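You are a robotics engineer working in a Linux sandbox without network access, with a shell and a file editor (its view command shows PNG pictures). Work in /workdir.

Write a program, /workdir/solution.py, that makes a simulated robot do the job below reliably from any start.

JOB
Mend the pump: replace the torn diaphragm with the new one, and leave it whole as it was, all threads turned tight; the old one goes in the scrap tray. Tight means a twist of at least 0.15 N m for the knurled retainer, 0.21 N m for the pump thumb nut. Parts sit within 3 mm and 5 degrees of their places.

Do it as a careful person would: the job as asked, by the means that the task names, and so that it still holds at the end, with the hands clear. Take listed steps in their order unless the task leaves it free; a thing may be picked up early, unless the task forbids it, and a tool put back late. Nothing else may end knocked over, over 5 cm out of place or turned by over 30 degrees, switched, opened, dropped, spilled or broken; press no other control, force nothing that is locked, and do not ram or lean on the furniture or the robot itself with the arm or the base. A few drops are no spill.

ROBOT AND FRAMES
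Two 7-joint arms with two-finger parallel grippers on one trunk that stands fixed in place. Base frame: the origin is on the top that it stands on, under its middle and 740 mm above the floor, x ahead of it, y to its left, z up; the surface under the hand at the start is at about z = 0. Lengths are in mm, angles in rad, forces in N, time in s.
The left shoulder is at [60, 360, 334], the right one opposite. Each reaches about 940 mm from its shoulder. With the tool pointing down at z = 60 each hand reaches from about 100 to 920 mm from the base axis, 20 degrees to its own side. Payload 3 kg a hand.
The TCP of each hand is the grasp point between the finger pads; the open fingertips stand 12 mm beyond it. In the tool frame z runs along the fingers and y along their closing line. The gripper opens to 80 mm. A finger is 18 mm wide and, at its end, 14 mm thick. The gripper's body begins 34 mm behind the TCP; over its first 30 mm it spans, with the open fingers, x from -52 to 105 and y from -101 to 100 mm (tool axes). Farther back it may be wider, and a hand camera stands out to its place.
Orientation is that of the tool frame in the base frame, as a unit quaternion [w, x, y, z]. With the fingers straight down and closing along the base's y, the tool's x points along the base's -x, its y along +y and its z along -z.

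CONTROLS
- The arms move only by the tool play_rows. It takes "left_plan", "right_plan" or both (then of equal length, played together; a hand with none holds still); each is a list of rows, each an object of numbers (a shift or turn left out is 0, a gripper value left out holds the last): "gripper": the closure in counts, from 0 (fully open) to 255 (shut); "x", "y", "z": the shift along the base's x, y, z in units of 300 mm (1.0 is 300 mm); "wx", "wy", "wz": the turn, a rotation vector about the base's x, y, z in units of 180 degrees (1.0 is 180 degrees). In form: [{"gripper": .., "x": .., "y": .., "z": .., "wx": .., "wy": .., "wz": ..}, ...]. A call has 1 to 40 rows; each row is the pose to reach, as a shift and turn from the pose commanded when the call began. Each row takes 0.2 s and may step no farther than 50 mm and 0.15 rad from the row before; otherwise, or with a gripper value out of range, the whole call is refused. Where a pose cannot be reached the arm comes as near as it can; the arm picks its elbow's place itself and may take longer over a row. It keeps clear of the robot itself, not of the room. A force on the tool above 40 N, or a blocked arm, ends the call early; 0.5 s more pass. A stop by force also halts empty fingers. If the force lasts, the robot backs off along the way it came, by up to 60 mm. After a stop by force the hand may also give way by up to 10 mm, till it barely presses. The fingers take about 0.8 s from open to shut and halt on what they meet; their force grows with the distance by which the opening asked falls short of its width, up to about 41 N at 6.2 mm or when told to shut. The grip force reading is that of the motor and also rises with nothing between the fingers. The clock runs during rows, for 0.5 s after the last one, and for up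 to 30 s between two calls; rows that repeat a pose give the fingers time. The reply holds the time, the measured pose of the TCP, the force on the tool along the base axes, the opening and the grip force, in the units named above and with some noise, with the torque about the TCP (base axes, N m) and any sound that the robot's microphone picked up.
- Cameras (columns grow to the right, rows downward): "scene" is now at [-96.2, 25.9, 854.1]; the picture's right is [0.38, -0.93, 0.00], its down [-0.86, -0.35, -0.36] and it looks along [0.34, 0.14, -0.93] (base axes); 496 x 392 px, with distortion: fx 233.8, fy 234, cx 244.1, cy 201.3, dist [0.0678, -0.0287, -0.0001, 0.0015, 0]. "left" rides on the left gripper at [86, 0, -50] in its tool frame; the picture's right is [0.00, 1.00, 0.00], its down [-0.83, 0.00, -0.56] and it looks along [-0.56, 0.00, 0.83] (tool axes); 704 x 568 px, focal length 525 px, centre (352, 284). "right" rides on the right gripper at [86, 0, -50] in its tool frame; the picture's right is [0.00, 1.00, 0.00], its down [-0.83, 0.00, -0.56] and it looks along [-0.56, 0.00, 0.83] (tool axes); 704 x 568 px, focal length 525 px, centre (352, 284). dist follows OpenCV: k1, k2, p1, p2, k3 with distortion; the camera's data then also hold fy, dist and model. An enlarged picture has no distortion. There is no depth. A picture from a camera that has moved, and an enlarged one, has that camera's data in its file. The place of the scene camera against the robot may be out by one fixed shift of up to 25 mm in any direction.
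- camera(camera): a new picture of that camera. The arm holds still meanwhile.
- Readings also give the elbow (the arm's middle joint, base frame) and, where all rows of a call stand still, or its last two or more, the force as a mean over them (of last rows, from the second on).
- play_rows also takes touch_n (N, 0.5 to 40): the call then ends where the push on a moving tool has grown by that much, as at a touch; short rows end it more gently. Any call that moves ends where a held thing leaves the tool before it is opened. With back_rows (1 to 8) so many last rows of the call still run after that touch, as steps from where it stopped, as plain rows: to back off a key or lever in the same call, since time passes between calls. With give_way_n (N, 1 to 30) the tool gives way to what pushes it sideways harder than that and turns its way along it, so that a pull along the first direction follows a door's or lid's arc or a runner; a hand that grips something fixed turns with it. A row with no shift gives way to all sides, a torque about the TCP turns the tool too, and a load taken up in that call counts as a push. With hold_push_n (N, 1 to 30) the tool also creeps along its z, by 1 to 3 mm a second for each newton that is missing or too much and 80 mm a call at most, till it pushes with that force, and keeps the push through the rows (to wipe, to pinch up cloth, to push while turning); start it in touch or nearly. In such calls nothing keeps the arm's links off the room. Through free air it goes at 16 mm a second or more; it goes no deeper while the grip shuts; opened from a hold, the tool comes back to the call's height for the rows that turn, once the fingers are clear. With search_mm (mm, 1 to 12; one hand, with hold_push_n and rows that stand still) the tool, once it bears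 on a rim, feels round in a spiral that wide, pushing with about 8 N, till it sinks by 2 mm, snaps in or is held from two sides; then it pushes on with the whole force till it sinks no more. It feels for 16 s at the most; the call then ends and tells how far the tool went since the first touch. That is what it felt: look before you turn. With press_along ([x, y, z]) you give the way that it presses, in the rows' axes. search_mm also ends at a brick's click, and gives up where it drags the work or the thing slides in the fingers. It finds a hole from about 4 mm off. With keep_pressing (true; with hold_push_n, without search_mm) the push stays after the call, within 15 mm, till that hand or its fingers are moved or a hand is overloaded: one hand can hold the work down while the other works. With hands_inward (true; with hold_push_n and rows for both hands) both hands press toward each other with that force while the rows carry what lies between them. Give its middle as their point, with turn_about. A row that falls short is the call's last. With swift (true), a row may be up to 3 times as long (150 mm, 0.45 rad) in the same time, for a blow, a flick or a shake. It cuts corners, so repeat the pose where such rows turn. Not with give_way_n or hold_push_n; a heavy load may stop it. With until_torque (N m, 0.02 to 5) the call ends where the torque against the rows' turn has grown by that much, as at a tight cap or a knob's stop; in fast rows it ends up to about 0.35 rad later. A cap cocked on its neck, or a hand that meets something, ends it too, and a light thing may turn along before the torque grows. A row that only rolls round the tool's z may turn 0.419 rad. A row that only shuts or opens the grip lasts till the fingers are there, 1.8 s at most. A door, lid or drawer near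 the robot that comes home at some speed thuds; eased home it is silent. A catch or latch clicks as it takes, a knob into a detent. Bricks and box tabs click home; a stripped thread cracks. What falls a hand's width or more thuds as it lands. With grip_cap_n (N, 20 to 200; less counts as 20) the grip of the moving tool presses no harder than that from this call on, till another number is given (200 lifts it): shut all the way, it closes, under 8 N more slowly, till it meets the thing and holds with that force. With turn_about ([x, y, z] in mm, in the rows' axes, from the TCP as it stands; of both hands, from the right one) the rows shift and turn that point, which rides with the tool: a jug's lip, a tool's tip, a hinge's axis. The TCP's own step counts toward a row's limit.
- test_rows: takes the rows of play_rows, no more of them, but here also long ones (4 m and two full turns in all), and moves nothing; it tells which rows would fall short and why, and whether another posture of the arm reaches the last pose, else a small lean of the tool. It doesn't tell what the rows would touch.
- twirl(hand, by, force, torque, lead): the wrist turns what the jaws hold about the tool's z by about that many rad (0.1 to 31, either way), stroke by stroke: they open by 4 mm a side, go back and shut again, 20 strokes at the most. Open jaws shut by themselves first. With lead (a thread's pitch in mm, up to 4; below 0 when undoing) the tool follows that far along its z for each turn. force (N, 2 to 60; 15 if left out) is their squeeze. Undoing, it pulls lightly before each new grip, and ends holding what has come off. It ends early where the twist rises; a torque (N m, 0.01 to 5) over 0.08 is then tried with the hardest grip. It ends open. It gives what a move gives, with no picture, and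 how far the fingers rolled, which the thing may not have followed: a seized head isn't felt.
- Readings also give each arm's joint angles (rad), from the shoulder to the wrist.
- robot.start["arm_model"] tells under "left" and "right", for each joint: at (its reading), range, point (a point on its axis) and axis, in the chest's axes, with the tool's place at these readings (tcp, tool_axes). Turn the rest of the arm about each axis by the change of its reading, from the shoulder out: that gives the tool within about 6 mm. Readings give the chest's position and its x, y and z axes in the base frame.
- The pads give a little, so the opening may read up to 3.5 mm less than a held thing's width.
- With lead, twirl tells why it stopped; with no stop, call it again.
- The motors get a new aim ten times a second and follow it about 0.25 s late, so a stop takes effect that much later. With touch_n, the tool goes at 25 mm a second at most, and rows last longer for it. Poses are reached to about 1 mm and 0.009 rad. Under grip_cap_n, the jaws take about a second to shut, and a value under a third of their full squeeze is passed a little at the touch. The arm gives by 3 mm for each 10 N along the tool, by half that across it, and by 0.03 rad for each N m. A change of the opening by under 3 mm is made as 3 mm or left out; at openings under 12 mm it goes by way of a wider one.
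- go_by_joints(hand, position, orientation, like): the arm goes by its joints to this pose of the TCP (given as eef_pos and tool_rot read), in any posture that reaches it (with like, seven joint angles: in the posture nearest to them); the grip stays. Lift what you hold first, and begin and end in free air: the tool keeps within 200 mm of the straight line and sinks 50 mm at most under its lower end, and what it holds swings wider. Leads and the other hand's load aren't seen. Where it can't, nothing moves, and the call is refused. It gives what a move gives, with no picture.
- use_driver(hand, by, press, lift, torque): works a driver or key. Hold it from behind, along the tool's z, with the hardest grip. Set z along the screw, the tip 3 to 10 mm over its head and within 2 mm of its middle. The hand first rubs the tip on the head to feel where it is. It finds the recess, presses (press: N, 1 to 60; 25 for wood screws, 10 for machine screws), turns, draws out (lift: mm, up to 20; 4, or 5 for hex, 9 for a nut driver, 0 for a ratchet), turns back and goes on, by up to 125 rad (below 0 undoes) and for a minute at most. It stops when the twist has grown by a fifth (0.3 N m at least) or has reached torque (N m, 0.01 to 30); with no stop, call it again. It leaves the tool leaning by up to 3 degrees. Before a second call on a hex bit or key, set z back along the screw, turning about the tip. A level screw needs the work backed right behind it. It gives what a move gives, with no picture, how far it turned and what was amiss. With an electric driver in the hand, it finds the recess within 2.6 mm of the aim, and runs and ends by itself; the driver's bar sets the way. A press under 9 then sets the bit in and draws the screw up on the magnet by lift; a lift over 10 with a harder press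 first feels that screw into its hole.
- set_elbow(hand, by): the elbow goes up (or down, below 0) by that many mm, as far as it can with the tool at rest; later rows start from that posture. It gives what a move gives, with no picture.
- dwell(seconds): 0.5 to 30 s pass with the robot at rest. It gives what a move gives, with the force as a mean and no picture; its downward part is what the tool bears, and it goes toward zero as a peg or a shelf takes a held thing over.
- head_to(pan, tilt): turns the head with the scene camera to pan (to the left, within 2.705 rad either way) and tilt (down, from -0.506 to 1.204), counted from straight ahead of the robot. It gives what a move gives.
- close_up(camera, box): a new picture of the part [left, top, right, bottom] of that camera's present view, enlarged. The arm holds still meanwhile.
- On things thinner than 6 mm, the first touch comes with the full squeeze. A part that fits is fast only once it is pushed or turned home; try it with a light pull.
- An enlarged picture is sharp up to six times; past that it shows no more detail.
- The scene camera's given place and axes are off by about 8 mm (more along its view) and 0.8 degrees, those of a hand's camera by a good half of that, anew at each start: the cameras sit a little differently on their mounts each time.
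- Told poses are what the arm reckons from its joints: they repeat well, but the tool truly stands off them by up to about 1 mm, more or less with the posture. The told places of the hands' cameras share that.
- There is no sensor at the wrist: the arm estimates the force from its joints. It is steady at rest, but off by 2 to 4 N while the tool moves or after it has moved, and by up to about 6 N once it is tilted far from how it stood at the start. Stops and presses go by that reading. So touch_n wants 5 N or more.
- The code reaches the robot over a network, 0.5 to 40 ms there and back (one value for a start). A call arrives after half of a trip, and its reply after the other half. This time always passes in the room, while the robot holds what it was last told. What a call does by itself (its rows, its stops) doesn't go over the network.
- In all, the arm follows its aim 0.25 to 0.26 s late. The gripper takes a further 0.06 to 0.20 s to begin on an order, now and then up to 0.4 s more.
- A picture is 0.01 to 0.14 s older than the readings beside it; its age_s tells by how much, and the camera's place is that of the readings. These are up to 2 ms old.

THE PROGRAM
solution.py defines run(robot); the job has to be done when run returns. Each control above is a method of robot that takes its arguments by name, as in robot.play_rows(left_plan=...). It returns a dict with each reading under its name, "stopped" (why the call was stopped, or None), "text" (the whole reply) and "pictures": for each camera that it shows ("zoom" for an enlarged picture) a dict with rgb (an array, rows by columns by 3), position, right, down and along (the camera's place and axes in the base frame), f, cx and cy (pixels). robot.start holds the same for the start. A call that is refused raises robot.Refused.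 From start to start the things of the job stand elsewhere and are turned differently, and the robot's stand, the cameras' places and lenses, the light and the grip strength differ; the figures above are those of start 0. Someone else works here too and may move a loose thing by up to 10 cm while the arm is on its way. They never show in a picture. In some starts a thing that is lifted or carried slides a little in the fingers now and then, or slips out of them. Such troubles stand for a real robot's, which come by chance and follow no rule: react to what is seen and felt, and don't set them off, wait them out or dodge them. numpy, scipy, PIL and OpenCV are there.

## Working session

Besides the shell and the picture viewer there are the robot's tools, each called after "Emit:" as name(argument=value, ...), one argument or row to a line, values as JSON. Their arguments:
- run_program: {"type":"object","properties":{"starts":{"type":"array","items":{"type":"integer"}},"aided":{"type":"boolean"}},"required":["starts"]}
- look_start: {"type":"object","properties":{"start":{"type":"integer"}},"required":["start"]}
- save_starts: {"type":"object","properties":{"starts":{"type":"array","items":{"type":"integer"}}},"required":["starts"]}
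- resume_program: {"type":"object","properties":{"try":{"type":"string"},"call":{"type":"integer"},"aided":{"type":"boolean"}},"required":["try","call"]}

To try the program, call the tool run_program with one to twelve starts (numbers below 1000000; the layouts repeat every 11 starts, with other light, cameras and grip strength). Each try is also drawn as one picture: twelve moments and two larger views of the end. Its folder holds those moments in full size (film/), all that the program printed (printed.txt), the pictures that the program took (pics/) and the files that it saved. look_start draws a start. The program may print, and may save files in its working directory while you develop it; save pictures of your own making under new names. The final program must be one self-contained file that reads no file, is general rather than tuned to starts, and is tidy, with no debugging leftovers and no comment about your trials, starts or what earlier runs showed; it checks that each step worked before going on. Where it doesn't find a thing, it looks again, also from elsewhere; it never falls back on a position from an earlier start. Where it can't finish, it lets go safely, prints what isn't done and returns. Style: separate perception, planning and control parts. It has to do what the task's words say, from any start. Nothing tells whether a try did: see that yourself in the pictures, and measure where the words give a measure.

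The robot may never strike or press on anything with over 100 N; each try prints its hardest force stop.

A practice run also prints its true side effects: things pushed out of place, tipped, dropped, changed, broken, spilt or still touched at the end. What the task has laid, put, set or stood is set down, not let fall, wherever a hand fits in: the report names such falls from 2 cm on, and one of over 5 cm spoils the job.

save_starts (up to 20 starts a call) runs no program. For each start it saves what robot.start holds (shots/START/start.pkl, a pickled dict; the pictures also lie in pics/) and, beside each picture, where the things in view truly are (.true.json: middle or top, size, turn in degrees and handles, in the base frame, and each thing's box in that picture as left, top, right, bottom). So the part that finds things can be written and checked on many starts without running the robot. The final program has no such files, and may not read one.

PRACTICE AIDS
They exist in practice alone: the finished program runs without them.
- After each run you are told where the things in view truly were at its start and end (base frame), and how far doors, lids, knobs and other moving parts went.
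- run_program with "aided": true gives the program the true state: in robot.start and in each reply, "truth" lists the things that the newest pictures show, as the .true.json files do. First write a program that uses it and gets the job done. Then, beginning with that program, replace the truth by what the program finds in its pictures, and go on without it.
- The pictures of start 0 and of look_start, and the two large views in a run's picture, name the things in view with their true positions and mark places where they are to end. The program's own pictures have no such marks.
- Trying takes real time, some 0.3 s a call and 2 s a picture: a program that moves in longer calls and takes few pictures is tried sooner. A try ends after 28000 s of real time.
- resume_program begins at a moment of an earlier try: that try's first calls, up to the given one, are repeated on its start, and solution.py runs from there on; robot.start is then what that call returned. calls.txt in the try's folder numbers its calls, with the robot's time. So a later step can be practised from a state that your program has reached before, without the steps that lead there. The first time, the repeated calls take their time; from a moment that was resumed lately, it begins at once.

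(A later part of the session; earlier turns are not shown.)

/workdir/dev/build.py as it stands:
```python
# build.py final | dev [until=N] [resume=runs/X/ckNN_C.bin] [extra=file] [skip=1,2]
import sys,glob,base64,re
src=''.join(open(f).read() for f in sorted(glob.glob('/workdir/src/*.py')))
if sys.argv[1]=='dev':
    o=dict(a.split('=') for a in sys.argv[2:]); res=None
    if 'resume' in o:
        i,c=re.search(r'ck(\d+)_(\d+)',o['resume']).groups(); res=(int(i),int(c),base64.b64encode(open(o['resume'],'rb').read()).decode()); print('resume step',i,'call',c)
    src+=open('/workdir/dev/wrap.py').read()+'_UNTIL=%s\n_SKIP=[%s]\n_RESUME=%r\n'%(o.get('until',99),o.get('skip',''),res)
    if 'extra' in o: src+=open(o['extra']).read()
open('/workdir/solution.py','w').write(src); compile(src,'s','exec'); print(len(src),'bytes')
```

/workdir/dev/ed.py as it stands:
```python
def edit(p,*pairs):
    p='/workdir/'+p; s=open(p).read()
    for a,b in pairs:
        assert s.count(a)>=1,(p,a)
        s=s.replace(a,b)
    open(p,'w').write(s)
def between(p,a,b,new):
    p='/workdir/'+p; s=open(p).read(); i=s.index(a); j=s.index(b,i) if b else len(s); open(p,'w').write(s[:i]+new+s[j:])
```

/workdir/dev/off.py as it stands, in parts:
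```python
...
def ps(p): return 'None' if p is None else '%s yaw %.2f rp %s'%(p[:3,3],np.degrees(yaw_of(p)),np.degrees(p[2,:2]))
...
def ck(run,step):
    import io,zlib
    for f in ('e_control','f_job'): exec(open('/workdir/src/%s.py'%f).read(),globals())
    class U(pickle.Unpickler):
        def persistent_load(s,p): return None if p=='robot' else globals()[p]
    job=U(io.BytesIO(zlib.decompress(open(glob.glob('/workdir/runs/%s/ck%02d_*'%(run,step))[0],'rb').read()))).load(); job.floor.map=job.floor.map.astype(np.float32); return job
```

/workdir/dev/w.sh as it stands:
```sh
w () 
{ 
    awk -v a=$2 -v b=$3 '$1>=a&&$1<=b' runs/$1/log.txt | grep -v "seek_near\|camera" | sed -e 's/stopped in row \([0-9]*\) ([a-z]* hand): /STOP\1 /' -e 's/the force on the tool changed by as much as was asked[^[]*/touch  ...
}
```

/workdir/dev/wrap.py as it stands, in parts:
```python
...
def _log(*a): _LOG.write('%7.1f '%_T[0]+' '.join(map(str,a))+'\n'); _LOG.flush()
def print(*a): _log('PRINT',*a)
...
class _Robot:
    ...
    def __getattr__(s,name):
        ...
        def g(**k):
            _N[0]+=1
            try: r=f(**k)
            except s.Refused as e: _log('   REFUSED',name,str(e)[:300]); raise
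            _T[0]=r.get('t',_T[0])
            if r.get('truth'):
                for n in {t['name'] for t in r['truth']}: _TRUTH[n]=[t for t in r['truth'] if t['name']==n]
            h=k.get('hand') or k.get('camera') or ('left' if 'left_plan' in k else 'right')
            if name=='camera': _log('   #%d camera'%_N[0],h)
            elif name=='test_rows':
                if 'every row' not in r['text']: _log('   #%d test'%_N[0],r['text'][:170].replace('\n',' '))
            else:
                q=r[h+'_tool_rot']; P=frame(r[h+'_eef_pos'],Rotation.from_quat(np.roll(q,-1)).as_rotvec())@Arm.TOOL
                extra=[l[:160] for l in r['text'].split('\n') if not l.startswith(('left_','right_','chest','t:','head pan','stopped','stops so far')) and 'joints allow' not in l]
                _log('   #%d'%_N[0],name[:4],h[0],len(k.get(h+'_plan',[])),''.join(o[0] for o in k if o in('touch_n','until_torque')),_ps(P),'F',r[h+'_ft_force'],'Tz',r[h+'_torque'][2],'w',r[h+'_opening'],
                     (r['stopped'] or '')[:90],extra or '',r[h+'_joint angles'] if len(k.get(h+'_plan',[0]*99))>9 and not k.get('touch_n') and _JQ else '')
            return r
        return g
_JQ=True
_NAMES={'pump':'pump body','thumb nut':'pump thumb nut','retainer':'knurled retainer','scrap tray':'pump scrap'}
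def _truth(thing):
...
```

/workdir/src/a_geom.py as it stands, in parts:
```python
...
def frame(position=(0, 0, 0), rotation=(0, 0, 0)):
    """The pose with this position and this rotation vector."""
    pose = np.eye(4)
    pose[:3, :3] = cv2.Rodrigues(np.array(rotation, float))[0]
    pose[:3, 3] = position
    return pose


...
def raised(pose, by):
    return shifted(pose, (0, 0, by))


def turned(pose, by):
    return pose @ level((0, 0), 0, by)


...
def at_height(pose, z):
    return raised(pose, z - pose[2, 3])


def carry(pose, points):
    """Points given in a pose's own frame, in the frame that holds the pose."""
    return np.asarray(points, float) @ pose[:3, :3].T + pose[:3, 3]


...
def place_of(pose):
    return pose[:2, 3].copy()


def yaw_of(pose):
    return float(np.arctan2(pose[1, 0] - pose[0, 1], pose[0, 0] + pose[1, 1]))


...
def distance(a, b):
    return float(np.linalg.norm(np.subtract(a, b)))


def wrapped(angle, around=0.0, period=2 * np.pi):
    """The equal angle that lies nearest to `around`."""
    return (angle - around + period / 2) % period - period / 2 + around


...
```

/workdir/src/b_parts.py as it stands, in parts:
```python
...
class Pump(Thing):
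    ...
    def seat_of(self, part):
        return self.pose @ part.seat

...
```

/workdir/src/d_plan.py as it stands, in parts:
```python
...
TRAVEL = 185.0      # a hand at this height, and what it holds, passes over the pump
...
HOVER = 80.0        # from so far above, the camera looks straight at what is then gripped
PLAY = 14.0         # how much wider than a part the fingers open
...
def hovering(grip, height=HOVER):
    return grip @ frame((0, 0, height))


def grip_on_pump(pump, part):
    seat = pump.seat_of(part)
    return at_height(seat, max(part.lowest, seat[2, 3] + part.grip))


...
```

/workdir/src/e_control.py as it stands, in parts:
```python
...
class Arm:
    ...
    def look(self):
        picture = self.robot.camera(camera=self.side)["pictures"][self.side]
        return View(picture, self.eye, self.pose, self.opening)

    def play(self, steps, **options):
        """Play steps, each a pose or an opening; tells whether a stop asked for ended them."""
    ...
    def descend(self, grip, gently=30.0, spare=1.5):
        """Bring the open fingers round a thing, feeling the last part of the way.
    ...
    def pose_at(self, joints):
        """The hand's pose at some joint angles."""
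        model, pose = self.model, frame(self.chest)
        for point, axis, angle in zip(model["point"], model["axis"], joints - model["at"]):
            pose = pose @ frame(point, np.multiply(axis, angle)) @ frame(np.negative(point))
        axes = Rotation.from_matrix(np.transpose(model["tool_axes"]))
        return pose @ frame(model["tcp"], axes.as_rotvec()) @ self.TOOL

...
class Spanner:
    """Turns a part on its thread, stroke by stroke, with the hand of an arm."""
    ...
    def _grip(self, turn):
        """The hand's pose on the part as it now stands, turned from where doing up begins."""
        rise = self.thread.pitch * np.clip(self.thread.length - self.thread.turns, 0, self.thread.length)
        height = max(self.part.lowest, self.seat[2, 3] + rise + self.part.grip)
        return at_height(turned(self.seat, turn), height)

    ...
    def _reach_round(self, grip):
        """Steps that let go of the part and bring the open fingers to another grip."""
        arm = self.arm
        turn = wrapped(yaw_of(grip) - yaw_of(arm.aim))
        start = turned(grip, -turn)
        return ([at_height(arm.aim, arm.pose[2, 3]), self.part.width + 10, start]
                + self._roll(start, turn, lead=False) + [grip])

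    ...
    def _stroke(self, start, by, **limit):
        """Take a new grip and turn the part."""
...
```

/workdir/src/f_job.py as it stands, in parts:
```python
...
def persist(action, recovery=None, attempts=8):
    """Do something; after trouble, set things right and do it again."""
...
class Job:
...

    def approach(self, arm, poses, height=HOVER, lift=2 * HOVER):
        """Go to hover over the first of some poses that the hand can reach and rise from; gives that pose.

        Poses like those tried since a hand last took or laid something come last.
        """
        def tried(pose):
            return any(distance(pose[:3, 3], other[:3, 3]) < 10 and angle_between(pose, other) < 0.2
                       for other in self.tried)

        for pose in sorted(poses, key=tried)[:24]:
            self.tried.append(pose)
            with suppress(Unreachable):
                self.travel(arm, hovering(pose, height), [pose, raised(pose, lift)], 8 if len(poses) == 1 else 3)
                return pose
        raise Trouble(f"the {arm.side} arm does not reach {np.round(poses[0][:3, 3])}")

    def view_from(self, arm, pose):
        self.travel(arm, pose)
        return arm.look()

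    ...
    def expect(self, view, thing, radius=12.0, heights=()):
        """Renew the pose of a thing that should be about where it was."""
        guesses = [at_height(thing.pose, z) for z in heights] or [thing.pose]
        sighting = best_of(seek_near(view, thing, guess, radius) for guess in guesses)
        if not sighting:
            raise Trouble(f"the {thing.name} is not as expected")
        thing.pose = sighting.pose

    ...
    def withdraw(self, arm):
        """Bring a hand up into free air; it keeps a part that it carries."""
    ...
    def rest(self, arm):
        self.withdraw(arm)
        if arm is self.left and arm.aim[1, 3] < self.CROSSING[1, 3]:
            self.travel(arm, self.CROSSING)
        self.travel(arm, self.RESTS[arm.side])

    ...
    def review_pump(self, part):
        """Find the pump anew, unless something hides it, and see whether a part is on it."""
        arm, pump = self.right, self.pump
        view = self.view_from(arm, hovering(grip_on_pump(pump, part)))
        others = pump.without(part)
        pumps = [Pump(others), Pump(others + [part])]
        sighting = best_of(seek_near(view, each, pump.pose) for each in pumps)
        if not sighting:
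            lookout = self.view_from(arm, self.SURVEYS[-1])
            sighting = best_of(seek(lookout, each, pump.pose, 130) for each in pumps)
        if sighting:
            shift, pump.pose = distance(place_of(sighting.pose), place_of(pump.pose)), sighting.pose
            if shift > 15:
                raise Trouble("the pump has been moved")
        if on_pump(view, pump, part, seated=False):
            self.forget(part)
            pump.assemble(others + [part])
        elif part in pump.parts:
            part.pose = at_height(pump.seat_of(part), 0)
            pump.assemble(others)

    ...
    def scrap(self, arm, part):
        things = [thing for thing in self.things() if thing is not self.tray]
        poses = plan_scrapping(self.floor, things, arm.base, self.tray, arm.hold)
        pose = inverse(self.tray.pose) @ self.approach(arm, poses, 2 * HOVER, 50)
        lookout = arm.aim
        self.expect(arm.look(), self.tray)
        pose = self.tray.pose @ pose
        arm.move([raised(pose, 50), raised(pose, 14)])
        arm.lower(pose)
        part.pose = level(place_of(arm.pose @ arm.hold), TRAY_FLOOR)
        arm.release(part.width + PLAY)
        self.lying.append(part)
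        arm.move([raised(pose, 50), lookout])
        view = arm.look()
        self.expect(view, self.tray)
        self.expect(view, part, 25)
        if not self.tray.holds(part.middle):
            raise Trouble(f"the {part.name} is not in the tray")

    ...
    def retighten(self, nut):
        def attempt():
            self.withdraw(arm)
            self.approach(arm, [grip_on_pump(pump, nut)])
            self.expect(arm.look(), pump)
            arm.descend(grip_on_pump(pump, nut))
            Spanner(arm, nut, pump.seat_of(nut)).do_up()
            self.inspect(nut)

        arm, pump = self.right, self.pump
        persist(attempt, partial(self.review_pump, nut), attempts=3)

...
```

```bash
cd /workdir && sed -n '255,422p' src/c_percept.py; . dev/w.sh; w 029_start54 1030.7 1038 200 6;  w 029_start54 1111.5 1134 200 9
```

```text
    return sorted(found, key=lambda sighting: -sighting.support)


def seek_near(view, thing, guess, radius=12.0):
    """The thing if it stands level within `radius` of this pose and is turned alike."""
    poses = [turned(guess, turn) for turn in (np.linspace(-0.07, 0.07, 5) if thing.period else [0])]
    centre = carry(guess, (0, 0, thing.shape.top))
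    rises = (0, 4, -4) if view.eye.error > 2 else (0,)
    starts = [start.pose for rise in rises
              for start in scan([view], thing, poses, centre, radius, [rise])[:6 // len(rises)]]
    sighting = best_of(confirm(view, thing, start) for start in [guess] + starts)
    if sighting:
        ray = carry(sighting.pose, (0, 0, thing.shape.top)) - view.camera[:3, 3]
        sighting.pose = shifted(sighting.pose, ray * (guess[2, 3] - sighting.pose[2, 3]) / ray[2])
    return sighting


def hints(view, thing, guess, radius, allowed=None):
    """Level poses within `radius` of a guess at which the picture looks like the thing's face."""
    period = min(thing.period, np.pi)
    poses = [turned(guess, turn) for turn in (np.arange(-period / 2, period / 2, 0.07) if period else [0])]
    return scan([view], thing, poses, carry(guess, (0, 0, thing.shape.top)), radius, [0], False, allowed)


def seek(view, thing, guess, radius):
    """The thing if it stands level within `radius` of the guess."""
    flips = (0, np.pi) if thing.period > np.pi else (0,)
    return best_of(seek_near(view, thing, turned(hint.pose, flip))
                   for hint in hints(view, thing, guess, radius)[:2] for flip in flips)


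def attitudes(part):
    """The ways in which a part may be turned after a fall."""
    if part.period:
        tips = ((0, 0, 0), (0.5, 0, 0), (-0.5, 0, 0), (0, 0.3, 0), (0, -0.3, 0))
        yaws = yaw_of(part.pose) + np.arange(-part.period / 2, part.period / 2, 0.08)
        return [level((0, 0), 0, yaw) @ frame(rotation=tip) for yaw, tip in product(yaws, tips)]
    return [leaning(level((0, 0), 0, yaw), tilt)
            for tilt in np.pi / 10 * np.arange(6 if part.reversible else 11)
            for yaw in np.linspace(0, 2 * np.pi, 1 + int(19 * np.sin(tilt)), endpoint=False)]


def squared(part, pose):
    """A fitted pose without a needless tilt; a round part has its y axis level."""
    tilt = tilt_of(pose)
    if np.sin(tilt) < (0.05 if part.period else 0.1):
        yaw, tilt = yaw_of(pose if part.period else part.pose), np.pi * round(tilt / np.pi)
    elif part.period:
        return pose
    else:
        yaw = bearing(pose[:2, 2])
    return leaning(frame(pose[:3, 3], (0, 0, yaw)), tilt)


def heights_over(things, place, within):
    """The heights over a place that come within some distance of the table or of a thing."""
    column = np.array([(place[0], place[1], z) for z in range(4, 175, 6)], float)
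    return column[np.min([column[:, 2] - 5] + [thing.gaps(column) for thing in things], 0) < within, 2]


def seek_fallen(views, part, place, things):
    """A part if it lies near a place in any attitude, borne by the table or by known things."""
    def plausibility(sighting):
        edges, core = (carry(sighting.pose, points) for points in (shape.points, shape.core))
        gap = min([edges[:, 2].min()] + [thing.gaps(edges).min() for thing in things])
        buried = max([(thing.gaps(core) < -1).mean() for thing in things])
        tint = np.mean([view.coloured(part.colour, core) for view in views])
        return sighting.support * min(1.0, 0.4 + tint) - 0.02 * min(abs(gap), 6) - buried

    shape, centre = part.shape, np.array([place[0], place[1], 4.0])
    rises = heights_over(things, place, 42) - centre[2]
    poses = [frame(centre) @ attitude @ frame((0, 0, -shape.top / 2)) for attitude in attitudes(part)]
    spread = (3, 3, 3, 0.15, 0.15, 0.08 if part.period else 0)
    sightings = [fit(views, shape, start.pose, spread, 3.0)
                 for start in scan(views, part, poses, centre, 45, rises)[:24]]
    best = max(sightings, key=plausibility)
    return Sighting(squared(part, best.pose), plausibility(best), best.matches)


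def on_pump(view, pump, part, seated):
    """Whether a part is on its pins and, if that is asked, down on its seat."""
    seat = pump.seat_of(part)
    rises = (0, 3, 6, 9) if part.thread and not seated else (0,)
    sighting = best_of(seek_near(view, part, raised(seat, rise)) for rise in rises)
    return bool(sighting) and distance(place_of(sighting.pose), place_of(seat)) < (1.8 if seated else 5)


def in_hand(view, plate, hold):
    """The pose of a held plate in the hand's frame, or None if it is not about as expected."""
    spread = (1.5, 0.7, 3, 0.01, 0.05, 0.01)
    sighting = best_of(credible(view, plate, fit([view], plate.shape, view.hand @ raised(hold, -slide),
                                                 spread, 2.0)) for slide in (0, 3, 6, 9))
    return inverse(view.hand) @ sighting.pose if sighting else None


def calibrate(sightings, thing, height):
    """Find how a camera sits from several views of a thing that stands level at a known height.

    Gives the thing's pose.
    """
    matches = [match for sighting in sightings for match in sighting.matches]
    views = [match.view for match in matches]
    eye, guess = views[0].eye, at_height(sightings[0].pose, height)
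    spread = (20, 20, 0, 0, 0, 0.1 if thing.period else 0, 3, 3, 9, 0.006, 0.006, 0.006)
    values, pose = np.zeros(12), guess
    for tolerance in (300, 10, 1.5, 1.0, 0.8):
        if tolerance <= 1:
            matches = [match_edges(view, thing.shape, pose, 2.5) for view in views]

        def errors(x):
            eye.mount = frame(x[6:9], x[9:])
            return np.concatenate([match.errors(guess @ frame(x[:3], x[3:6])) for match in matches])

        values = adjust(errors, values, spread, tolerance)
        pose, eye.mount = guess @ frame(values[:3], values[3:6]), frame(values[6:9], values[9:])
    eye.error = 0.8 if len(views) > 1 else 3.0
    return pose


def first_sight(view, thing, guess, radius):
    """Find a thing with a camera that may sit far off along its view, and make up for that."""
    sightings = []
    for depth in (24, -24, 12, -12, 0):
        view.eye.mount = frame((0, 0, depth))
        sightings.append(seek(view, thing, guess, radius))
    sighting = best_of(sightings)
    if sighting:
        sighting.pose = calibrate([sighting], thing, guess[2, 3])
    return sighting


class Floor:
    """Where the table is bare, apart from known things.

    Whatever else stands on it, or is hidden, counts as `TALLEST` high.
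    """
    TALLEST, WALLS = 280.0, np.array([740.0, 875.0])
    CELL, CORNER = 2.5, np.array([-100.0, -600.0])

    def __init__(self):
        self.map = np.full((560, 400), -250.0, np.float32)

    def note(self, views, known):
        """Add what some views show; the known things are given as (shape, pose)."""
        cells = np.dstack(np.indices(self.map.shape)[::-1]) * self.CELL + self.CORNER
        ground = np.dstack([cells, np.zeros(self.map.shape)])
        bare = (self.map > 0).astype(np.uint8)
        for view in views:
            bare |= view.sample(self._bare(view, known), view.project(ground))
        bare = cv2.morphologyEx(bare, cv2.MORPH_OPEN, np.ones((5, 5)))
        inside, outside = (cv2.distanceTransform(m, cv2.DIST_L2, 5) for m in (bare, 1 - bare))
        self.map = self.CELL * np.clip(inside - outside, -100, 100)

    @staticmethod
    def _bare(view, known):
        bare = view.eye.has(TABLE, cv2.GaussianBlur(view.rgb, (0, 0), 1.5)).astype(np.uint8)
        for shape, pose in known:
            for solid in shape.solids:
                view.paint(bare, carry(pose, solid.corners()), 1, grown=12)
        return cv2.morphologyEx(bare, cv2.MORPH_CLOSE, np.ones((7, 7))) & view.open

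    def gaps(self, points):
        """How far each point is from the walls and from everything unknown."""
        beside = View.sample(self.map, (points[..., :2] - self.CORNER) / self.CELL)
        return np.minimum(np.maximum(beside, points[..., 2] - self.TALLEST),
                          (self.WALLS - points[..., :2]).min(-1))


 1032.7 #513 r 8 [462.3 -144.3 185.6] y-157.4 t48.6 F [-2.4 0.6 1.2] w 27.5 
 1032.7 park thumb nut
 1037.3 #515 r 19 [461.5 -189.8 186.1] y161.9 t47.6 F [-1.3 0.4 0.7] w 20.6 STOP11 the held thing left the tool; the commanded pose is now th ['heard: thud'] [0.508 0.319 -0.3 2.079 0.461 1.541 0.297]
 1037.3 PRINT Trouble: the thumb nut slipped out of the fingers.
 1037.3 recover thumb nut
 1117.6 #567 r 19 [463.6 -196.4 75.2] y156.3 t47.4 F [-3.8 0.1 20.6] w 27.5 [0.941 0.709 -0.766 2.046 0.799 1.527 0.07]
 1118.6 #568 r 5 [452.9 -191.6 70.9] y156.4 t45.9 F [-2.2 -1.4 7.8] w 27.5 STOP3 the force on the tool passed its limit at 60 N (the reading 
 1118.6 PRINT Trouble: the right arm did not get there: STOP3 the force on the tool passed its limit at 60 N (the readings are from after the stop); the commanded pose is now the measured one.
 1118.6 recover thumb nut
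 1120.9 #569 r 9 [452.4 -191.9 184.5] y156.5 t46.0 F [-2.9 0.9 -0.4] w 27.5 
 1120.9 park thumb nut
 1125.5 #571 r 13 [466.7 -169.7 69.5] y179.7 t49.0 F [-1.8 1.0 0.8] w 27.5 [0.949 0.775 -0.675 1.89 0.609 1.585 -0.093]
 1127.0 #572 r 5 [406.1 -170.0 31.8] y179.7 t49.0 F [-1.1 0.7 1.6] w 27.5 
 1129.5 #573 r 9 t [406.5 -170.1 17.4] y179.7 t49.1 F [-1.9 -0.5 3.7] w 27.5 STOP9 touch 
```

```bash
cd /workdir && cat dev/off.py | head -30 | cut -c1-160; cat > /tmp/k.py <<'EOF'
exec(open('/workdir/dev/off.py').read())
job=ck('029_start54',16); arm=job.right
def chain_(j):
    m=arm.model; pose=frame(arm.chest); out=[]
    for point,axis,angle in zip(m['point'],m['axis'],np.array(j)-m['at']):
        out.append((np.round(carry(pose,point)),np.round(pose[:3,:3]@axis,2)))
        pose=pose@frame(point,np.multiply(axis,angle))@frame(np.negative(point))
    return out
for j in ([0.642,0.632,-0.19,1.852,0.145,1.522,-0.031],[1.07,0.675,-0.675,1.848,0.349,1.648,-0.215],[0.949,0.775,-0.675,1.89,0.609,1.585,-0.093]):
    print(ps(arm.pose_at(np.array(j)))); print([ (list(p),list(a)) for p,a in chain_(j)[3:]])
EOF
python3 /tmp/k.py 2>&1 | sed 's/np.float64//g' | tail -8; ls runs/029_start54/film | head -20 | tr '\n' ' '
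```

```text
import pickle, glob, sys, json, time, os
for f in ('a_geom','b_parts','c_percept','d_plan'):
    if os.path.exists('/workdir/src/%s.py'%f): exec(open('/workdir/src/%s.py'%f).read())
np.set_printoptions(suppress=True,precision=2,linewidth=200)
CAM=np.eye(4); CAM[:3,:3]=np.c_[[0,-1,0],[-0.8277,0,0.5611],[-0.5611,0,-0.8277]]; CAM[:3,3]=[86,0,50]
def load(f,eye,opening=80):
    p,r=pickle.load(open(f,'rb')) if f.endswith('.pkl') else (dict(json.load(open(f[:-4]+'.json')),rgb=cv2.imread(f)[:,:,::-1]),{})
    told=np.eye(4); told[:3,:3]=np.c_[p['right'],p['down'],p['along']]; told[:3,3]=p['position']
    h=told@inverse(CAM); h=frame(h[:3,3],turn_between(np.eye(4),h))
    v=View(p,eye,h,opening); v.truth={t['name']:t for t in r.get('truth',[])}; return v
def tp(t): return level(t['centre'],t['foot_top_z'][0],np.radians(t['yaw']))
def draw(v,shape,pose,m=None,scale=1,crop=None):
    im=np.ascontiguousarray(v.rgb[:,:,::-1]).astype(np.uint8); im[v.open==0]//=2
    im=cv2.resize(im,None,fx=scale,fy=scale,interpolation=cv2.INTER_CUBIC)
    px=v.project(carry(pose,shape.points[v.visible(shape,pose,shape.points)]))
    for p in px: cv2.circle(im,tuple(((p+.5)*scale*16-8).astype(int).tolist()),18,(0,0,255),-1,cv2.LINE_AA,4)
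    if m is not None and len(m.points):
        ok=np.abs(m.errors(pose))<max(1,.25*v.pixels_per_mm(carry(pose,(0,0,shape.top))))
        for p in v.project(carry(pose,m.points[ok])): cv2.circle(im,tuple(((p+.5)*scale*16-8).astype(int).tolist()),20,(0,255,0),-1,cv2.LINE_AA,4)
    return np.ascontiguousarray(im[::-1,::-1])
def sheet(ims,cols,out='/tmp/a.png',sc=1):
    ims=[cv2.resize(i,None,fx=sc,fy=sc,interpolation=cv2.INTER_AREA) for i in ims]
    h=max(i.shape[0] for i in ims); w=max(i.shape[1] for i in ims); W=np.zeros((h*((len(ims)+cols-1)//cols),w*cols,3),np.uint8)
    for k,i in enumerate(ims): W[k//cols*h:k//cols*h+i.shape[0],k%cols*w:k%cols*w+i.shape[1]]=i
    cv2.imwrite(out,W)
def ps(p): return 'None' if p is None else '%s yaw %.2f rp %s'%(p[:3,3],np.degrees(yaw_of(p)),np.degrees(p[2,:2]))
def ss(s): return 'None' if s is None else ps(s.pose)+' sup %.2f n %d'%(s.support,sum(m.expected for m in s.matches))
def kit():
    nuts=[make_nut(44),make_nut(-44)]; plates=make_plates(); ret=make_retainer(); torn=make_diaphragm('torn',BROWN,nuts[0]); new=make_diaphragm('new',GREY,nuts[
    return nuts,plates,ret,torn,new,Pump(nuts+plates+[ret,torn]),make_tray()
[ 462.66 -144.3    89.06] yaw -157.35 rp [42.99 -0.09]
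[([(271.0), (-222.0), (541.0)], [(-0.47), (0.88), (-0.11)]), ([(551.0), (-105.0), (292.0)], [(0.59), (0.21), (-0.78)]), ([(551.0), (-105.0), (292.0)], [(-0.37), (0.93), (-0.02)]), ([(532.0), (-116.0), (155.0)], [(-0.69), (-0.29), (-0.66)])]
[ 461.55 -144.26  128.16] yaw -157.27 rp [43.1  -0.27]
[([(224.0), (-168.0), (541.0)], [(-0.45), (0.8), (-0.39)]), ([(546.0), (-90.0), (329.0)], [(0.73), (0.08), (-0.68)]), ([(546.0), (-90.0), (329.0)], [(-0.25), (0.96), (-0.16)]), ([(531.0), (-116.0), (194.0)], [(-0.7), (-0.29), (-0.66)])]
[ 466.72 -169.72   69.56] yaw 179.87 rp [43.29 -0.08]
[([(258.0), (-173.0), (515.0)], [(-0.37), (0.82), (-0.44)]), ([(566.0), (-162.0), (271.0)], [(0.66), (-0.09), (-0.74)]), ([(566.0), (-162.0), (271.0)], [(0.06), (1.0), (-0.07)]), ([(542.0), (-170.0), (135.0)], [(-0.76), (0.0), (-0.66)])]
00_0s.png 01_65s.png 02_117s.png 03_179s.png 04_300s.png 05_462s.png 06_711s.png 07_929s.png 08_1152s.png 09_1351s.png 10_1664s.png 11_1998s.png 
```

```bash
cd /workdir && cat > /tmp/e1.py <<'EOF'
exec(open('dev/ed.py').read())
edit('src/f_job.py',
('''    def approach(self, arm, poses, height=HOVER, lift=2 * HOVER):
''','''    def approach(self, arm, poses, height=HOVER, top=TRAVEL):
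'''),
('''[pose, raised(pose, lift)], 8''','''[pose, at_height(pose, top)], 8'''),
('''self.approach(arm, poses, 2 * HOVER, 50)''','''self.approach(arm, poses, 2 * HOVER, HOVER)'''),
('''            self.withdraw(arm)
            self.approach(arm, [grip_on_pump(pump, nut)])
''','''            self.approach(arm, [grip_on_pump(pump, nut)])
'''),
('''        persist(attempt, partial(self.review_pump, nut), attempts=3)''','''        persist(attempt, partial(self.review_pump, nut), attempts=4)'''),
('''        arm, pump = self.right, self.pump
        view = self.view_from(arm, hovering(grip_on_pump(pump, part)))
''','''        arm, pump = self.right, self.pump
        self.withdraw(arm)
        view = self.view_from(arm, hovering(grip_on_pump(pump, part)))
'''))
edit('dev/wrap.py',('''            _T[0]=r.get('t',_T[0])
''','''            _T[0]=r.get('t',_T[0])
            if _T[0]>_TMAX: raise Exception('sim time limit')
'''),('_JQ=True\n','_JQ=True; _TMAX=2100\n'))
EOF
python3 /tmp/e1.py; cat > dev/x_tq.py <<'EOF'
def _EXTRA(job):
    arm,pump,part=job.right,job.pump,job.nuts[0]
    job.approach(arm,[grip_on_pump(pump,part)]); arm.play([part.width+PLAY]); job.expect(arm.look(),pump); arm.descend(grip_on_pump(pump,part))
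    sp=Spanner(arm,part,pump.seat_of(part))
    def yaws():
        arm.look(); ts=_TRUTH.get(_NAMES[part.name],[]); t=min(ts,key=lambda t:distance(t['centre'][:2],place_of(sp.seat)))
        return int(round(wrapped(t['yaw']-_TRUTH['pump body'][0]['yaw'],0,360)))
    def roll(start,by,step): 
        n=int(np.ceil(abs(by)/step+1e-6)); return [turned(start,t) for t in by*np.arange(1,n+1)/n]
    def stroke(th,step,by=-1.5):
        g=sp._grip(-0.75); arm.play(sp._reach_round(g)+[part.width-8]); y=yaw_of(arm.pose)
        try: s=arm.play(roll(g,by,step),until_torque=th)
        except Trouble: return 'F'
        a=round(-np.degrees(wrapped(yaw_of(arm.pose)-y))); sp.thread.turns=min(sp.thread.length,sp.thread.turns+a/360)
        return '%d%s'%(a,'*' if s else '')
    for _ in range(3): sp._stroke(-3.0,3.0)
    g=sp._grip(-0.75); arm.play(sp._reach_round(g)+[part.width-8])
    for step in (0.38,0.15):
        for th in (0.1,0.15,0.2,0.3):
            out=[]
            for k in range(3):
                y=yaw_of(arm.pose); s=arm.play(roll(arm.aim,-1.5,step),until_torque=th); out.append('%d%s'%(round(-np.degrees(wrapped(yaw_of(arm.pose)-y))),'*' if s else ''))
                arm.play(roll(arm.aim,wrapped(yaw_of(g)-yaw_of(arm.aim)),0.38))
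            _log('TQ free',step,th,*out)
    _log('TQ up 0.25',*['%s(%d)'%(stroke(0.25,0.38),yaws()) for k in range(12)])
    for step in (0.38,0.15):
        for th in (0.2,0.3,0.4): _log('TQ tight',step,th,*[stroke(th,step) for k in range(4)],yaws())
    job.withdraw(arm)
EOF
python3 dev/build.py dev until=1 extra=dev/x_tq.py
```

```text
93346 bytes
```

Emit:
run_program(
  starts=[52,53,57,59,62,63],
  aided=true,
)

```text
start 52: the program ran to its end; ended at 290 s after 181 calls; force stops 0; side effects: none; picture: runs/030_start52/film.png
truly, at the start (base frame, mm): pump body middle [235.0, 79.0, 71.0], turned -83.0 degrees; new diaphragm middle [208.0, 511.0, 22.0], turned -66.0 degrees; chamber plate middle [229.0, 124.0, 90.0], turned -83.0 degrees; valve plate middle [229.0, 124.0, 102.0], turned -83.0 degrees; head gasket middle [229.0, 124.0, 109.0], turned -83.0 degrees; pump head middle [220.0, 122.0, 121.0], turned -83.0 degrees; pump thumb nut middle [224.0, 167.0, 139.0], turned -83.0 degrees; pump thumb nut middle [235.0, 80.0, 139.0], turned -83.0 degrees; pump scrap top [127.0, -140.0, 4.0], turned -90.0 degrees; pump leaflet middle [499.0, 214.0, 133.0], turned -78.0 degrees; green hose plug middle [498.0, 692.0, 15.0], turned 0.0 degrees; green hose plug middle [460.0, 692.0, 15.0], turned -179.0 degrees; blue hose plug middle [426.0, 692.0, 15.0], turned -179.0 degrees; blue hose plug middle [388.0, 692.0, 15.0], turned -177.0 degrees
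truly, at the end (base frame, mm): pump body middle [234.0, 78.0, 71.0], turned -84.0 degrees; new diaphragm middle [208.0, 511.0, 22.0], turned -66.0 degrees; chamber plate middle [229.0, 123.0, 90.0], turned -84.0 degrees; valve plate middle [229.0, 123.0, 102.0], turned -84.0 degrees; head gasket middle [229.0, 123.0, 109.0], turned -84.0 degrees; pump head middle [219.0, 122.0, 121.0], turned -84.0 degrees; pump thumb nut middle [225.0, 167.0, 139.0], turned -84.0 degrees; pump thumb nut middle [234.0, 79.0, 139.0], turned -84.0 degrees; pump leaflet middle [499.0, 214.0, 133.0], turned -78.0 degrees; red hose plug middle [316.0, 692.0, 15.0], turned 0.0 degrees; red hose plug middle [354.0, 692.0, 15.0], turned -180.0 degrees; yellow hose plug middle [282.0, 692.0, 15.0], turned -178.0 degrees; blue hose plug middle [388.0, 692.0, 15.0], turned -177.0 degrees; yellow hose plug middle [244.0, 692.0, 15.0], turned -179.0 degrees; blue hose plug middle [426.0, 692.0, 15.0], turned -179.0 degrees; green hose plug middle [460.0, 692.0, 15.0], turned -179.0 degrees

start 53: the program ran to its end; ended at 299 s after 193 calls; force stops 0; side effects: none; picture: runs/030_start53/film.png
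truly, at the start (base frame, mm): pump body middle [188.0, 119.0, 71.0], turned -120.0 degrees; new diaphragm middle [221.0, 490.0, 22.0], turned -97.0 degrees; chamber plate middle [210.0, 159.0, 90.0], turned -120.0 degrees; valve plate middle [210.0, 159.0, 102.0], turned -120.0 degrees; head gasket middle [210.0, 159.0, 109.0], turned -120.0 degrees; pump head middle [201.0, 164.0, 121.0], turned -120.0 degrees; pump thumb nut middle [232.0, 197.0, 139.0], turned -120.0 degrees; pump thumb nut middle [188.0, 120.0, 139.0], turned -120.0 degrees; pump scrap top [151.0, -109.0, 4.0], turned -106.0 degrees; pump leaflet middle [498.0, 192.0, 133.0], turned -87.0 degrees; green hose plug middle [460.0, 692.0, 15.0], turned -179.0 degrees; blue hose plug middle [426.0, 692.0, 15.0], turned -179.0 degrees; green hose plug middle [498.0, 692.0, 15.0], turned 0.0 degrees; blue hose plug middle [388.0, 692.0, 15.0], turned -177.0 degrees; red hose plug middle [354.0, 692.0, 15.0], turned -180.0 degrees; green hose middle [479.0, 783.0, 11.0]
truly, at the end (base frame, mm): pump body middle [227.0, 93.0, 71.0], turned -98.0 degrees; new diaphragm middle [221.0, 490.0, 22.0], turned -97.0 degrees; chamber plate middle [233.0, 137.0, 90.0], turned -98.0 degrees; valve plate middle [233.0, 137.0, 102.0], turned -98.0 degrees; head gasket middle [233.0, 137.0, 109.0], turned -98.0 degrees; pump head middle [223.0, 139.0, 121.0], turned -98.0 degrees; pump thumb nut middle [239.0, 181.0, 139.0], turned -98.0 degrees; pump thumb nut middle [227.0, 94.0, 139.0], turned -98.0 degrees; pump scrap top [151.0, -109.0, 4.0], turned -106.0 degrees; scrap tray middle [151.0, -109.0, 18.0], turned -106.0 degrees; pump leaflet middle [498.0, 192.0, 133.0], turned -87.0 degrees; blue hose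 plug middle [388.0, 692.0, 15.0], turned -177.0 degrees; blue hose plug middle [426.0, 692.0, 15.0], turned -179.0 degrees; green hose plug middle [460.0, 692.0, 15.0], turned -179.0 degrees; spares board middle [192.0, 534.0, 14.0], turned -97.0 degrees; sensor hose board middle [362.0, 765.0, 4.0], turned -90.0 degrees

start 57: the program ran to its end; ended at 317 s after 194 calls; force stops 0; side effects: none; picture: runs/030_start57/film.png
truly, at the start (base frame, mm): pump body middle [176.0, 100.0, 71.0], turned -60.0 degrees; chamber plate middle [154.0, 139.0, 90.0], turned -60.0 degrees; head gasket middle [154.0, 139.0, 109.0], turned -60.0 degrees; pump head middle [145.0, 134.0, 121.0], turned -60.0 degrees; pump thumb nut middle [132.0, 177.0, 139.0], turned -60.0 degrees; pump thumb nut middle [175.0, 101.0, 139.0], turned -60.0 degrees; pump scrap top [136.0, -129.0, 4.0], turned -119.0 degrees; pump leaflet middle [480.0, 223.0, 133.0], turned -79.0 degrees; blue hose plug middle [426.0, 692.0, 15.0], turned -179.0 degrees; green hose plug middle [460.0, 692.0, 15.0], turned -179.0 degrees; blue hose plug middle [388.0, 692.0, 15.0], turned -177.0 degrees; green hose plug middle [498.0, 692.0, 15.0], turned 0.0 degrees; green hose middle [479.0, 784.0, 11.0]; blue hose middle [407.0, 784.0, 11.0]; sensor hose board middle [362.0, 766.0, 4.0], turned -90.0 degrees
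truly, at the end (base frame, mm): pump body middle [288.0, -25.0, 71.0], turned -53.0 degrees; chamber plate middle [261.0, 11.0, 90.0], turned -53.0 degrees; valve plate middle [261.0, 11.0, 102.0], turned -53.0 degrees; head gasket middle [261.0, 11.0, 109.0], turned -53.0 degrees; pump head middle [253.0, 5.0, 121.0], turned -53.0 degrees; pump thumb nut middle [235.0, 46.0, 139.0], turned -53.0 degrees; pump thumb nut middle [288.0, -24.0, 139.0], turned -53.0 degrees; pump scrap top [136.0, -129.0, 4.0], turned -119.0 degrees; scrap tray middle [136.0, -129.0, 18.0], turned -119.0 degrees; pump leaflet middle [480.0, 223.0, 133.0], turned -79.0 degrees; blue hose plug middle [388.0, 692.0, 15.0], turned -177.0 degrees; blue hose plug middle [426.0, 692.0, 15.0], turned -179.0 degrees; green hose plug middle [460.0, 692.0, 15.0], turned -179.0 degrees; teal t-shirt middle [353.0, -387.0, 36.0], its own corners (two of the hem, then the upper outer ends) [[357.0, -466.0, 5.0], [349.0, -394.0, 5.0], [451.0, -338.0, 5.0], [276.0, -442.0, 5.0]], the middle of its top edge [376.0, -303.0, 9.0], 20% lying open; soft goods tote middle [362.0, -390.0, 45.0], turned -90.0 degrees; sensor hose board middle [362.0, 766.0, 4.0], turned -90.0 degrees

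start 59: the program ran to its end; ended at 319 s after 188 calls; force stops 0; side effects: none; picture: runs/030_start59/film.png
truly, at the start (base frame, mm): pump body middle [112.0, 191.0, 71.0], turned -150.0 degrees; new diaphragm middle [182.0, 499.0, 22.0], turned -94.0 degrees; chamber plate middle [151.0, 214.0, 90.0], turned -150.0 degrees; valve plate middle [151.0, 214.0, 102.0], turned -150.0 degrees; head gasket middle [151.0, 214.0, 109.0], turned -150.0 degrees; pump head middle [146.0, 223.0, 121.0], turned -150.0 degrees; pump thumb nut middle [189.0, 236.0, 139.0], turned -150.0 degrees; pump thumb nut middle [113.0, 192.0, 139.0], turned -150.0 degrees; pump scrap top [184.0, -112.0, 4.0], turned -73.0 degrees; pump leaflet middle [488.0, 170.0, 133.0], turned -90.0 degrees; green hose plug middle [460.0, 692.0, 15.0], turned -179.0 degrees; blue hose plug middle [426.0, 692.0, 15.0], turned -179.0 degrees; green hose plug middle [498.0, 692.0, 15.0], turned 0.0 degrees; blue hose plug middle [388.0, 692.0, 15.0], turned -177.0 degrees
truly, at the end (base frame, mm): pump body middle [250.0, 84.0, 71.0], turned -75.0 degrees; new diaphragm middle [182.0, 499.0, 22.0], turned -94.0 degrees; chamber plate middle [238.0, 127.0, 90.0], turned -75.0 degrees; valve plate middle [238.0, 127.0, 102.0], turned -75.0 degrees; head gasket middle [238.0, 127.0, 109.0], turned -75.0 degrees; pump head middle [229.0, 125.0, 121.0], turned -75.0 degrees; pump thumb nut middle [227.0, 170.0, 139.0], turned -75.0 degrees; pump thumb nut middle [250.0, 85.0, 139.0], turned -75.0 degrees; pump scrap top [182.0, -113.0, 4.0], turned -72.0 degrees; pump leaflet middle [488.0, 170.0, 133.0], turned -90.0 degrees; scrap tray middle [182.0, -113.0, 18.0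], turned -72.0 degrees; blue hose plug middle [388.0, 692.0, 15.0], turned -177.0 degrees; blue hose plug middle [426.0, 692.0, 15.0], turned -179.0 degrees; green hose plug middle [460.0, 692.0, 15.0], turned -179.0 degrees; sensor hose board middle [362.0, 765.0, 4.0], turned -90.0 degrees; green hose plug middle [498.0, 692.0, 15.0], turned 0.0 degrees

start 62: the program ran to its end; ended at 316 s after 193 calls; force stops 0; side effects: none; picture: runs/030_start62/film.png
truly, at the start (base frame, mm): pump body middle [147.0, 150.0, 71.0], turned -99.0 degrees; new diaphragm middle [195.0, 464.0, 22.0], turned -103.0 degrees; chamber plate middle [154.0, 195.0, 90.0], turned -99.0 degrees; valve plate middle [154.0, 195.0, 102.0], turned -99.0 degrees; head gasket middle [154.0, 195.0, 109.0], turned -99.0 degrees; pump head middle [144.0, 196.0, 121.0], turned -99.0 degrees; pump thumb nut middle [160.0, 238.0, 139.0], turned -99.0 degrees; pump thumb nut middle [147.0, 151.0, 139.0], turned -99.0 degrees; pump scrap top [155.0, -106.0, 4.0], turned -70.0 degrees; pump leaflet middle [505.0, 159.0, 133.0], turned -84.0 degrees
truly, at the end (base frame, mm): pump body middle [236.0, 70.0, 71.0], turned -69.0 degrees; new diaphragm middle [195.0, 464.0, 22.0], turned -103.0 degrees; chamber plate middle [220.0, 112.0, 90.0], turned -69.0 degrees; valve plate middle [220.0, 112.0, 102.0], turned -69.0 degrees; head gasket middle [220.0, 112.0, 109.0], turned -69.0 degrees; pump head middle [210.0, 108.0, 121.0], turned -69.0 degrees; pump thumb nut middle [204.0, 153.0, 139.0], turned -69.0 degrees; pump thumb nut middle [235.0, 71.0, 139.0], turned -69.0 degrees; pump scrap top [155.0, -106.0, 4.0], turned -70.0 degrees; scrap tray middle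 [155.0, -106.0, 18.0], turned -70.0 degrees; pump leaflet middle [505.0, 159.0, 133.0], turned -84.0 degrees; red hose plug middle [316.0, 692.0, 15.0], turned 0.0 degrees; red hose plug middle [354.0, 692.0, 15.0], turned -180.0 degrees; yellow hose plug middle [282.0, 692.0, 15.0], turned -178.0 degrees; blue hose plug middle [388.0, 692.0, 15.0], turned -177.0 degrees; blue hose plug middle [426.0, 692.0, 15.0], turned -179.0 degrees

start 63: the program ran to its end; ended at 286 s after 179 calls; force stops 0; side effects: none; picture: runs/030_start63/film.png
truly, at the start (base frame, mm): pump body middle [235.0, 79.0, 71.0], turned -83.0 degrees; new diaphragm middle [208.0, 511.0, 22.0], turned -66.0 degrees; chamber plate middle [229.0, 124.0, 90.0], turned -83.0 degrees; valve plate middle [229.0, 124.0, 102.0], turned -83.0 degrees; head gasket middle [229.0, 124.0, 109.0], turned -83.0 degrees; pump head middle [220.0, 122.0, 121.0], turned -83.0 degrees; pump thumb nut middle [224.0, 167.0, 139.0], turned -83.0 degrees; pump thumb nut middle [235.0, 80.0, 139.0], turned -83.0 degrees; pump leaflet middle [499.0, 214.0, 133.0], turned -78.0 degrees; green hose plug middle [498.0, 692.0, 15.0], turned 0.0 degrees; green hose plug middle [460.0, 692.0, 15.0], turned -179.0 degrees; blue hose plug middle [426.0, 692.0, 15.0], turned -179.0 degrees; blue hose plug middle [388.0, 692.0, 15.0], turned -177.0 degrees; red hose plug middle [354.0, 692.0, 15.0], turned -180.0 degrees
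truly, at the end (base frame, mm): pump body middle [234.0, 78.0, 71.0], turned -84.0 degrees; new diaphragm middle [208.0, 511.0, 22.0], turned -66.0 degrees; chamber plate middle [229.0, 123.0, 90.0], turned -84.0 degrees; valve plate middle [229.0, 123.0, 102.0], turned -84.0 degrees; head gasket middle [229.0, 123.0, 109.0], turned -84.0 degrees; pump head middle [219.0, 122.0, 121.0], turned -84.0 degrees; pump thumb nut middle [224.0, 167.0, 139.0], turned -84.0 degrees; pump thumb nut middle [234.0, 79.0, 139.0], turned -84.0 degrees; scrap tray middle [127.0, -140.0, 18.0], turned -90.0 degrees; pump leaflet middle [499.0, 214.0, 133.0], turned -78.0 degrees; red hose plug middle [354.0, 692.0, 15.0], turned -180.0 degrees; blue hose plug middle [388.0, 692.0, 15.0], turned -177.0 degrees; blue hose plug middle [426.0, 692.0, 15.0], turned -179.0 degrees; green hose plug middle [460.0, 692.0, 15.0], turned -179.0 degrees; sensor hose board middle [362.0, 765.0, 4.0], turned -90.0 degrees; green hose plug middle [498.0, 692.0, 15.0], turned 0.0 degrees
```

```bash
cd /workdir; for s in 52 53 57 59 62 63; do echo "== $s"; grep "TQ free" runs/030_start$s/log.txt | awk '{printf "%s/%s: %s %s %s | ",$4,$5,$6,$7,$8}'; echo; grep "TQ up" runs/030_start$s/log.txt | cut -c12-; grep "TQ tight" runs/030_start$s/log.txt | awk '{printf "%s/%s: %s %s %s %s (%s) | ",$4,$5,$6,$7,$8,$9,$10}'; echo; done
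```

```text
== 52
0.38/0.1: 49* 86 4* | 0.38/0.15: 86 86 86 | 0.38/0.2: 86 86 86 | 0.38/0.3: 86 86 86 | 0.15/0.1: 40* 86 86 | 0.15/0.15: 86 86 86 | 0.15/0.2: 86 86 86 | 0.15/0.3: 86 86 86 | 
up 0.25 86(59) 86(-27) 86(-113) 86(161) 86(76) 67*(8) 4*(5) 11*(6) 5*(5) 4*(4) 6*(2) 3*(7)
0.38/0.2: 7* 3* 5* 3* (7) | 0.38/0.3: 4* 11* 17* 20* (14) | 0.38/0.4: 14* 60* 13* 13* (20) | 0.15/0.2: 3* 9* 6* 2* (9) | 0.15/0.3: 2* 3* 5* 6* (5) | 0.15/0.4: 7* 14* 13* 14* (0) | 
== 53
0.38/0.1: 86 86 23* | 0.38/0.15: 19* 86 7* | 0.38/0.2: 86 86 86 | 0.38/0.3: 86 86 86 | 0.15/0.1: 30* 13* 3* | 0.15/0.15: 13* 86 46* | 0.15/0.2: 86 86 56* | 0.15/0.3: 40* 86 86 | 
up 0.25 86(59) 86(-27) 86(-113) 86(162) 11*(151) 86(64) 79*(0) 12*(0) 15*(15) 5*(8) 4*(6) 6*(4)
0.38/0.2: 6* 9* 5* 6* (4) | 0.38/0.3: 16* 7* 11* 2* (7) | 0.38/0.4: 17* 10* 36* 19* (12) | 0.15/0.2: 2* 2* 2* 2* (10) | 0.15/0.3: 3* 3* 3* 3* (9) | 0.15/0.4: 14* 13* 6* 13* (0) | 
== 57
0.38/0.1: 86 85* 86 | 0.38/0.15: 86 86 40* | 0.38/0.2: 86 86 86 | 0.38/0.3: 86 86 86 | 0.15/0.1: 65* 86 59* | 0.15/0.15: 86 86 86 | 0.15/0.2: 86 86 86 | 0.15/0.3: 86 86 86 | 
up 0.25 86(60) 86(-27) 86(-114) 86(160) 86(74) 64*(11) 4*(6) 5*(5) 9*(2) 12*(0) 14*(16) 6*(6)
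0.38/0.2: 5* 5* 7* 5* (5) | 0.38/0.3: 9* 16* 10* 10* (0) | 0.38/0.4: 18* 15* 40* 17* (1) | 0.15/0.2: 1* 5* 4* 3* (8) | 0.15/0.3: 3* 4* 5* 6* (6) | 0.15/0.4: 15* 14* 15* 16* (0) | 
== 59
0.38/0.1: 27* 86 86 | 0.38/0.15: 86 86 86 | 0.38/0.2: 86 86 86 | 0.38/0.3: 86 86 86 | 0.15/0.1: 74* 40* 86 | 0.15/0.15: 48* 86 58* | 0.15/0.2: 86 86 86 | 0.15/0.3: 86 86 86 | 
up 0.25 86(60) 86(-26) 86(-112) 86(162) 86(77) 76*(1) 13*(0) 9*(4) 10*(5) 8*(4) 8*(0) 11*(2)
0.38/0.2: 3* 5* 5* 8* (2) | 0.38/0.3: 13* 14* 10* 12* (0) | 0.38/0.4: 17* 19* 19* 13* (17) | 0.15/0.2: 1* 2* 2* 2* (10) | 0.15/0.3: 4* 9* 10* 5* (5) | 0.15/0.4: 8* 13* 16* 14* (0) | 
== 62
0.38/0.1: 51* 86 86 | 0.38/0.15: 48* 86 86 | 0.38/0.2: 86 86 86 | 0.38/0.3: 86 86 86 | 0.15/0.1: 70* 20* 86 | 0.15/0.15: 86 86 86 | 0.15/0.2: 86 86 86 | 0.15/0.3: 86 86 86 | 
up 0.25 86(60) 86(-27) 86(-113) 86(161) 87(74) 80*(0) 14*(16) 10*(15) 7*(21) 22*(8) 5*(4) 6*(2)
0.38/0.2: 10* 2* 3* 6* (4) | 0.38/0.3: 10* 15* 10* 17* (14) | 0.38/0.4: 20* 18* 17* 18* (11) | 0.15/0.2: 1* 2* 1* 1* (10) | 0.15/0.3: 3* 5* 6* 6* (5) | 0.15/0.4: 16* 13* 13* 15* (0) | 
== 63
0.38/0.1: 27* 86 67* | 0.38/0.15: 86 17* 86 | 0.38/0.2: 86 86 23* | 0.38/0.3: 86 86 86 | 0.15/0.1: 86 54* 15* | 0.15/0.15: 17* 72* 86 | 0.15/0.2: 86 86 73* | 0.15/0.3: 86 86 86 | 
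up 0.25 86(61) 86(-26) 86(-112) 86(162) 86(77) 56*(21) 7*(24) 10*(21) 14*(17) 13*(12) 3*(8) 8*(5)
0.38/0.2: 3* 2* 6* 10* (1) | 0.38/0.3: 7* 10* 15* 15* (15) | 0.38/0.4: 59* 11* 17* 23* (9) | 0.15/0.2: 3* 2* 2* 1* (11) | 0.15/0.3: 4* 15* 3* 5* (6) | 0.15/0.4: 11* 15* 13* 13* (0) | 
```

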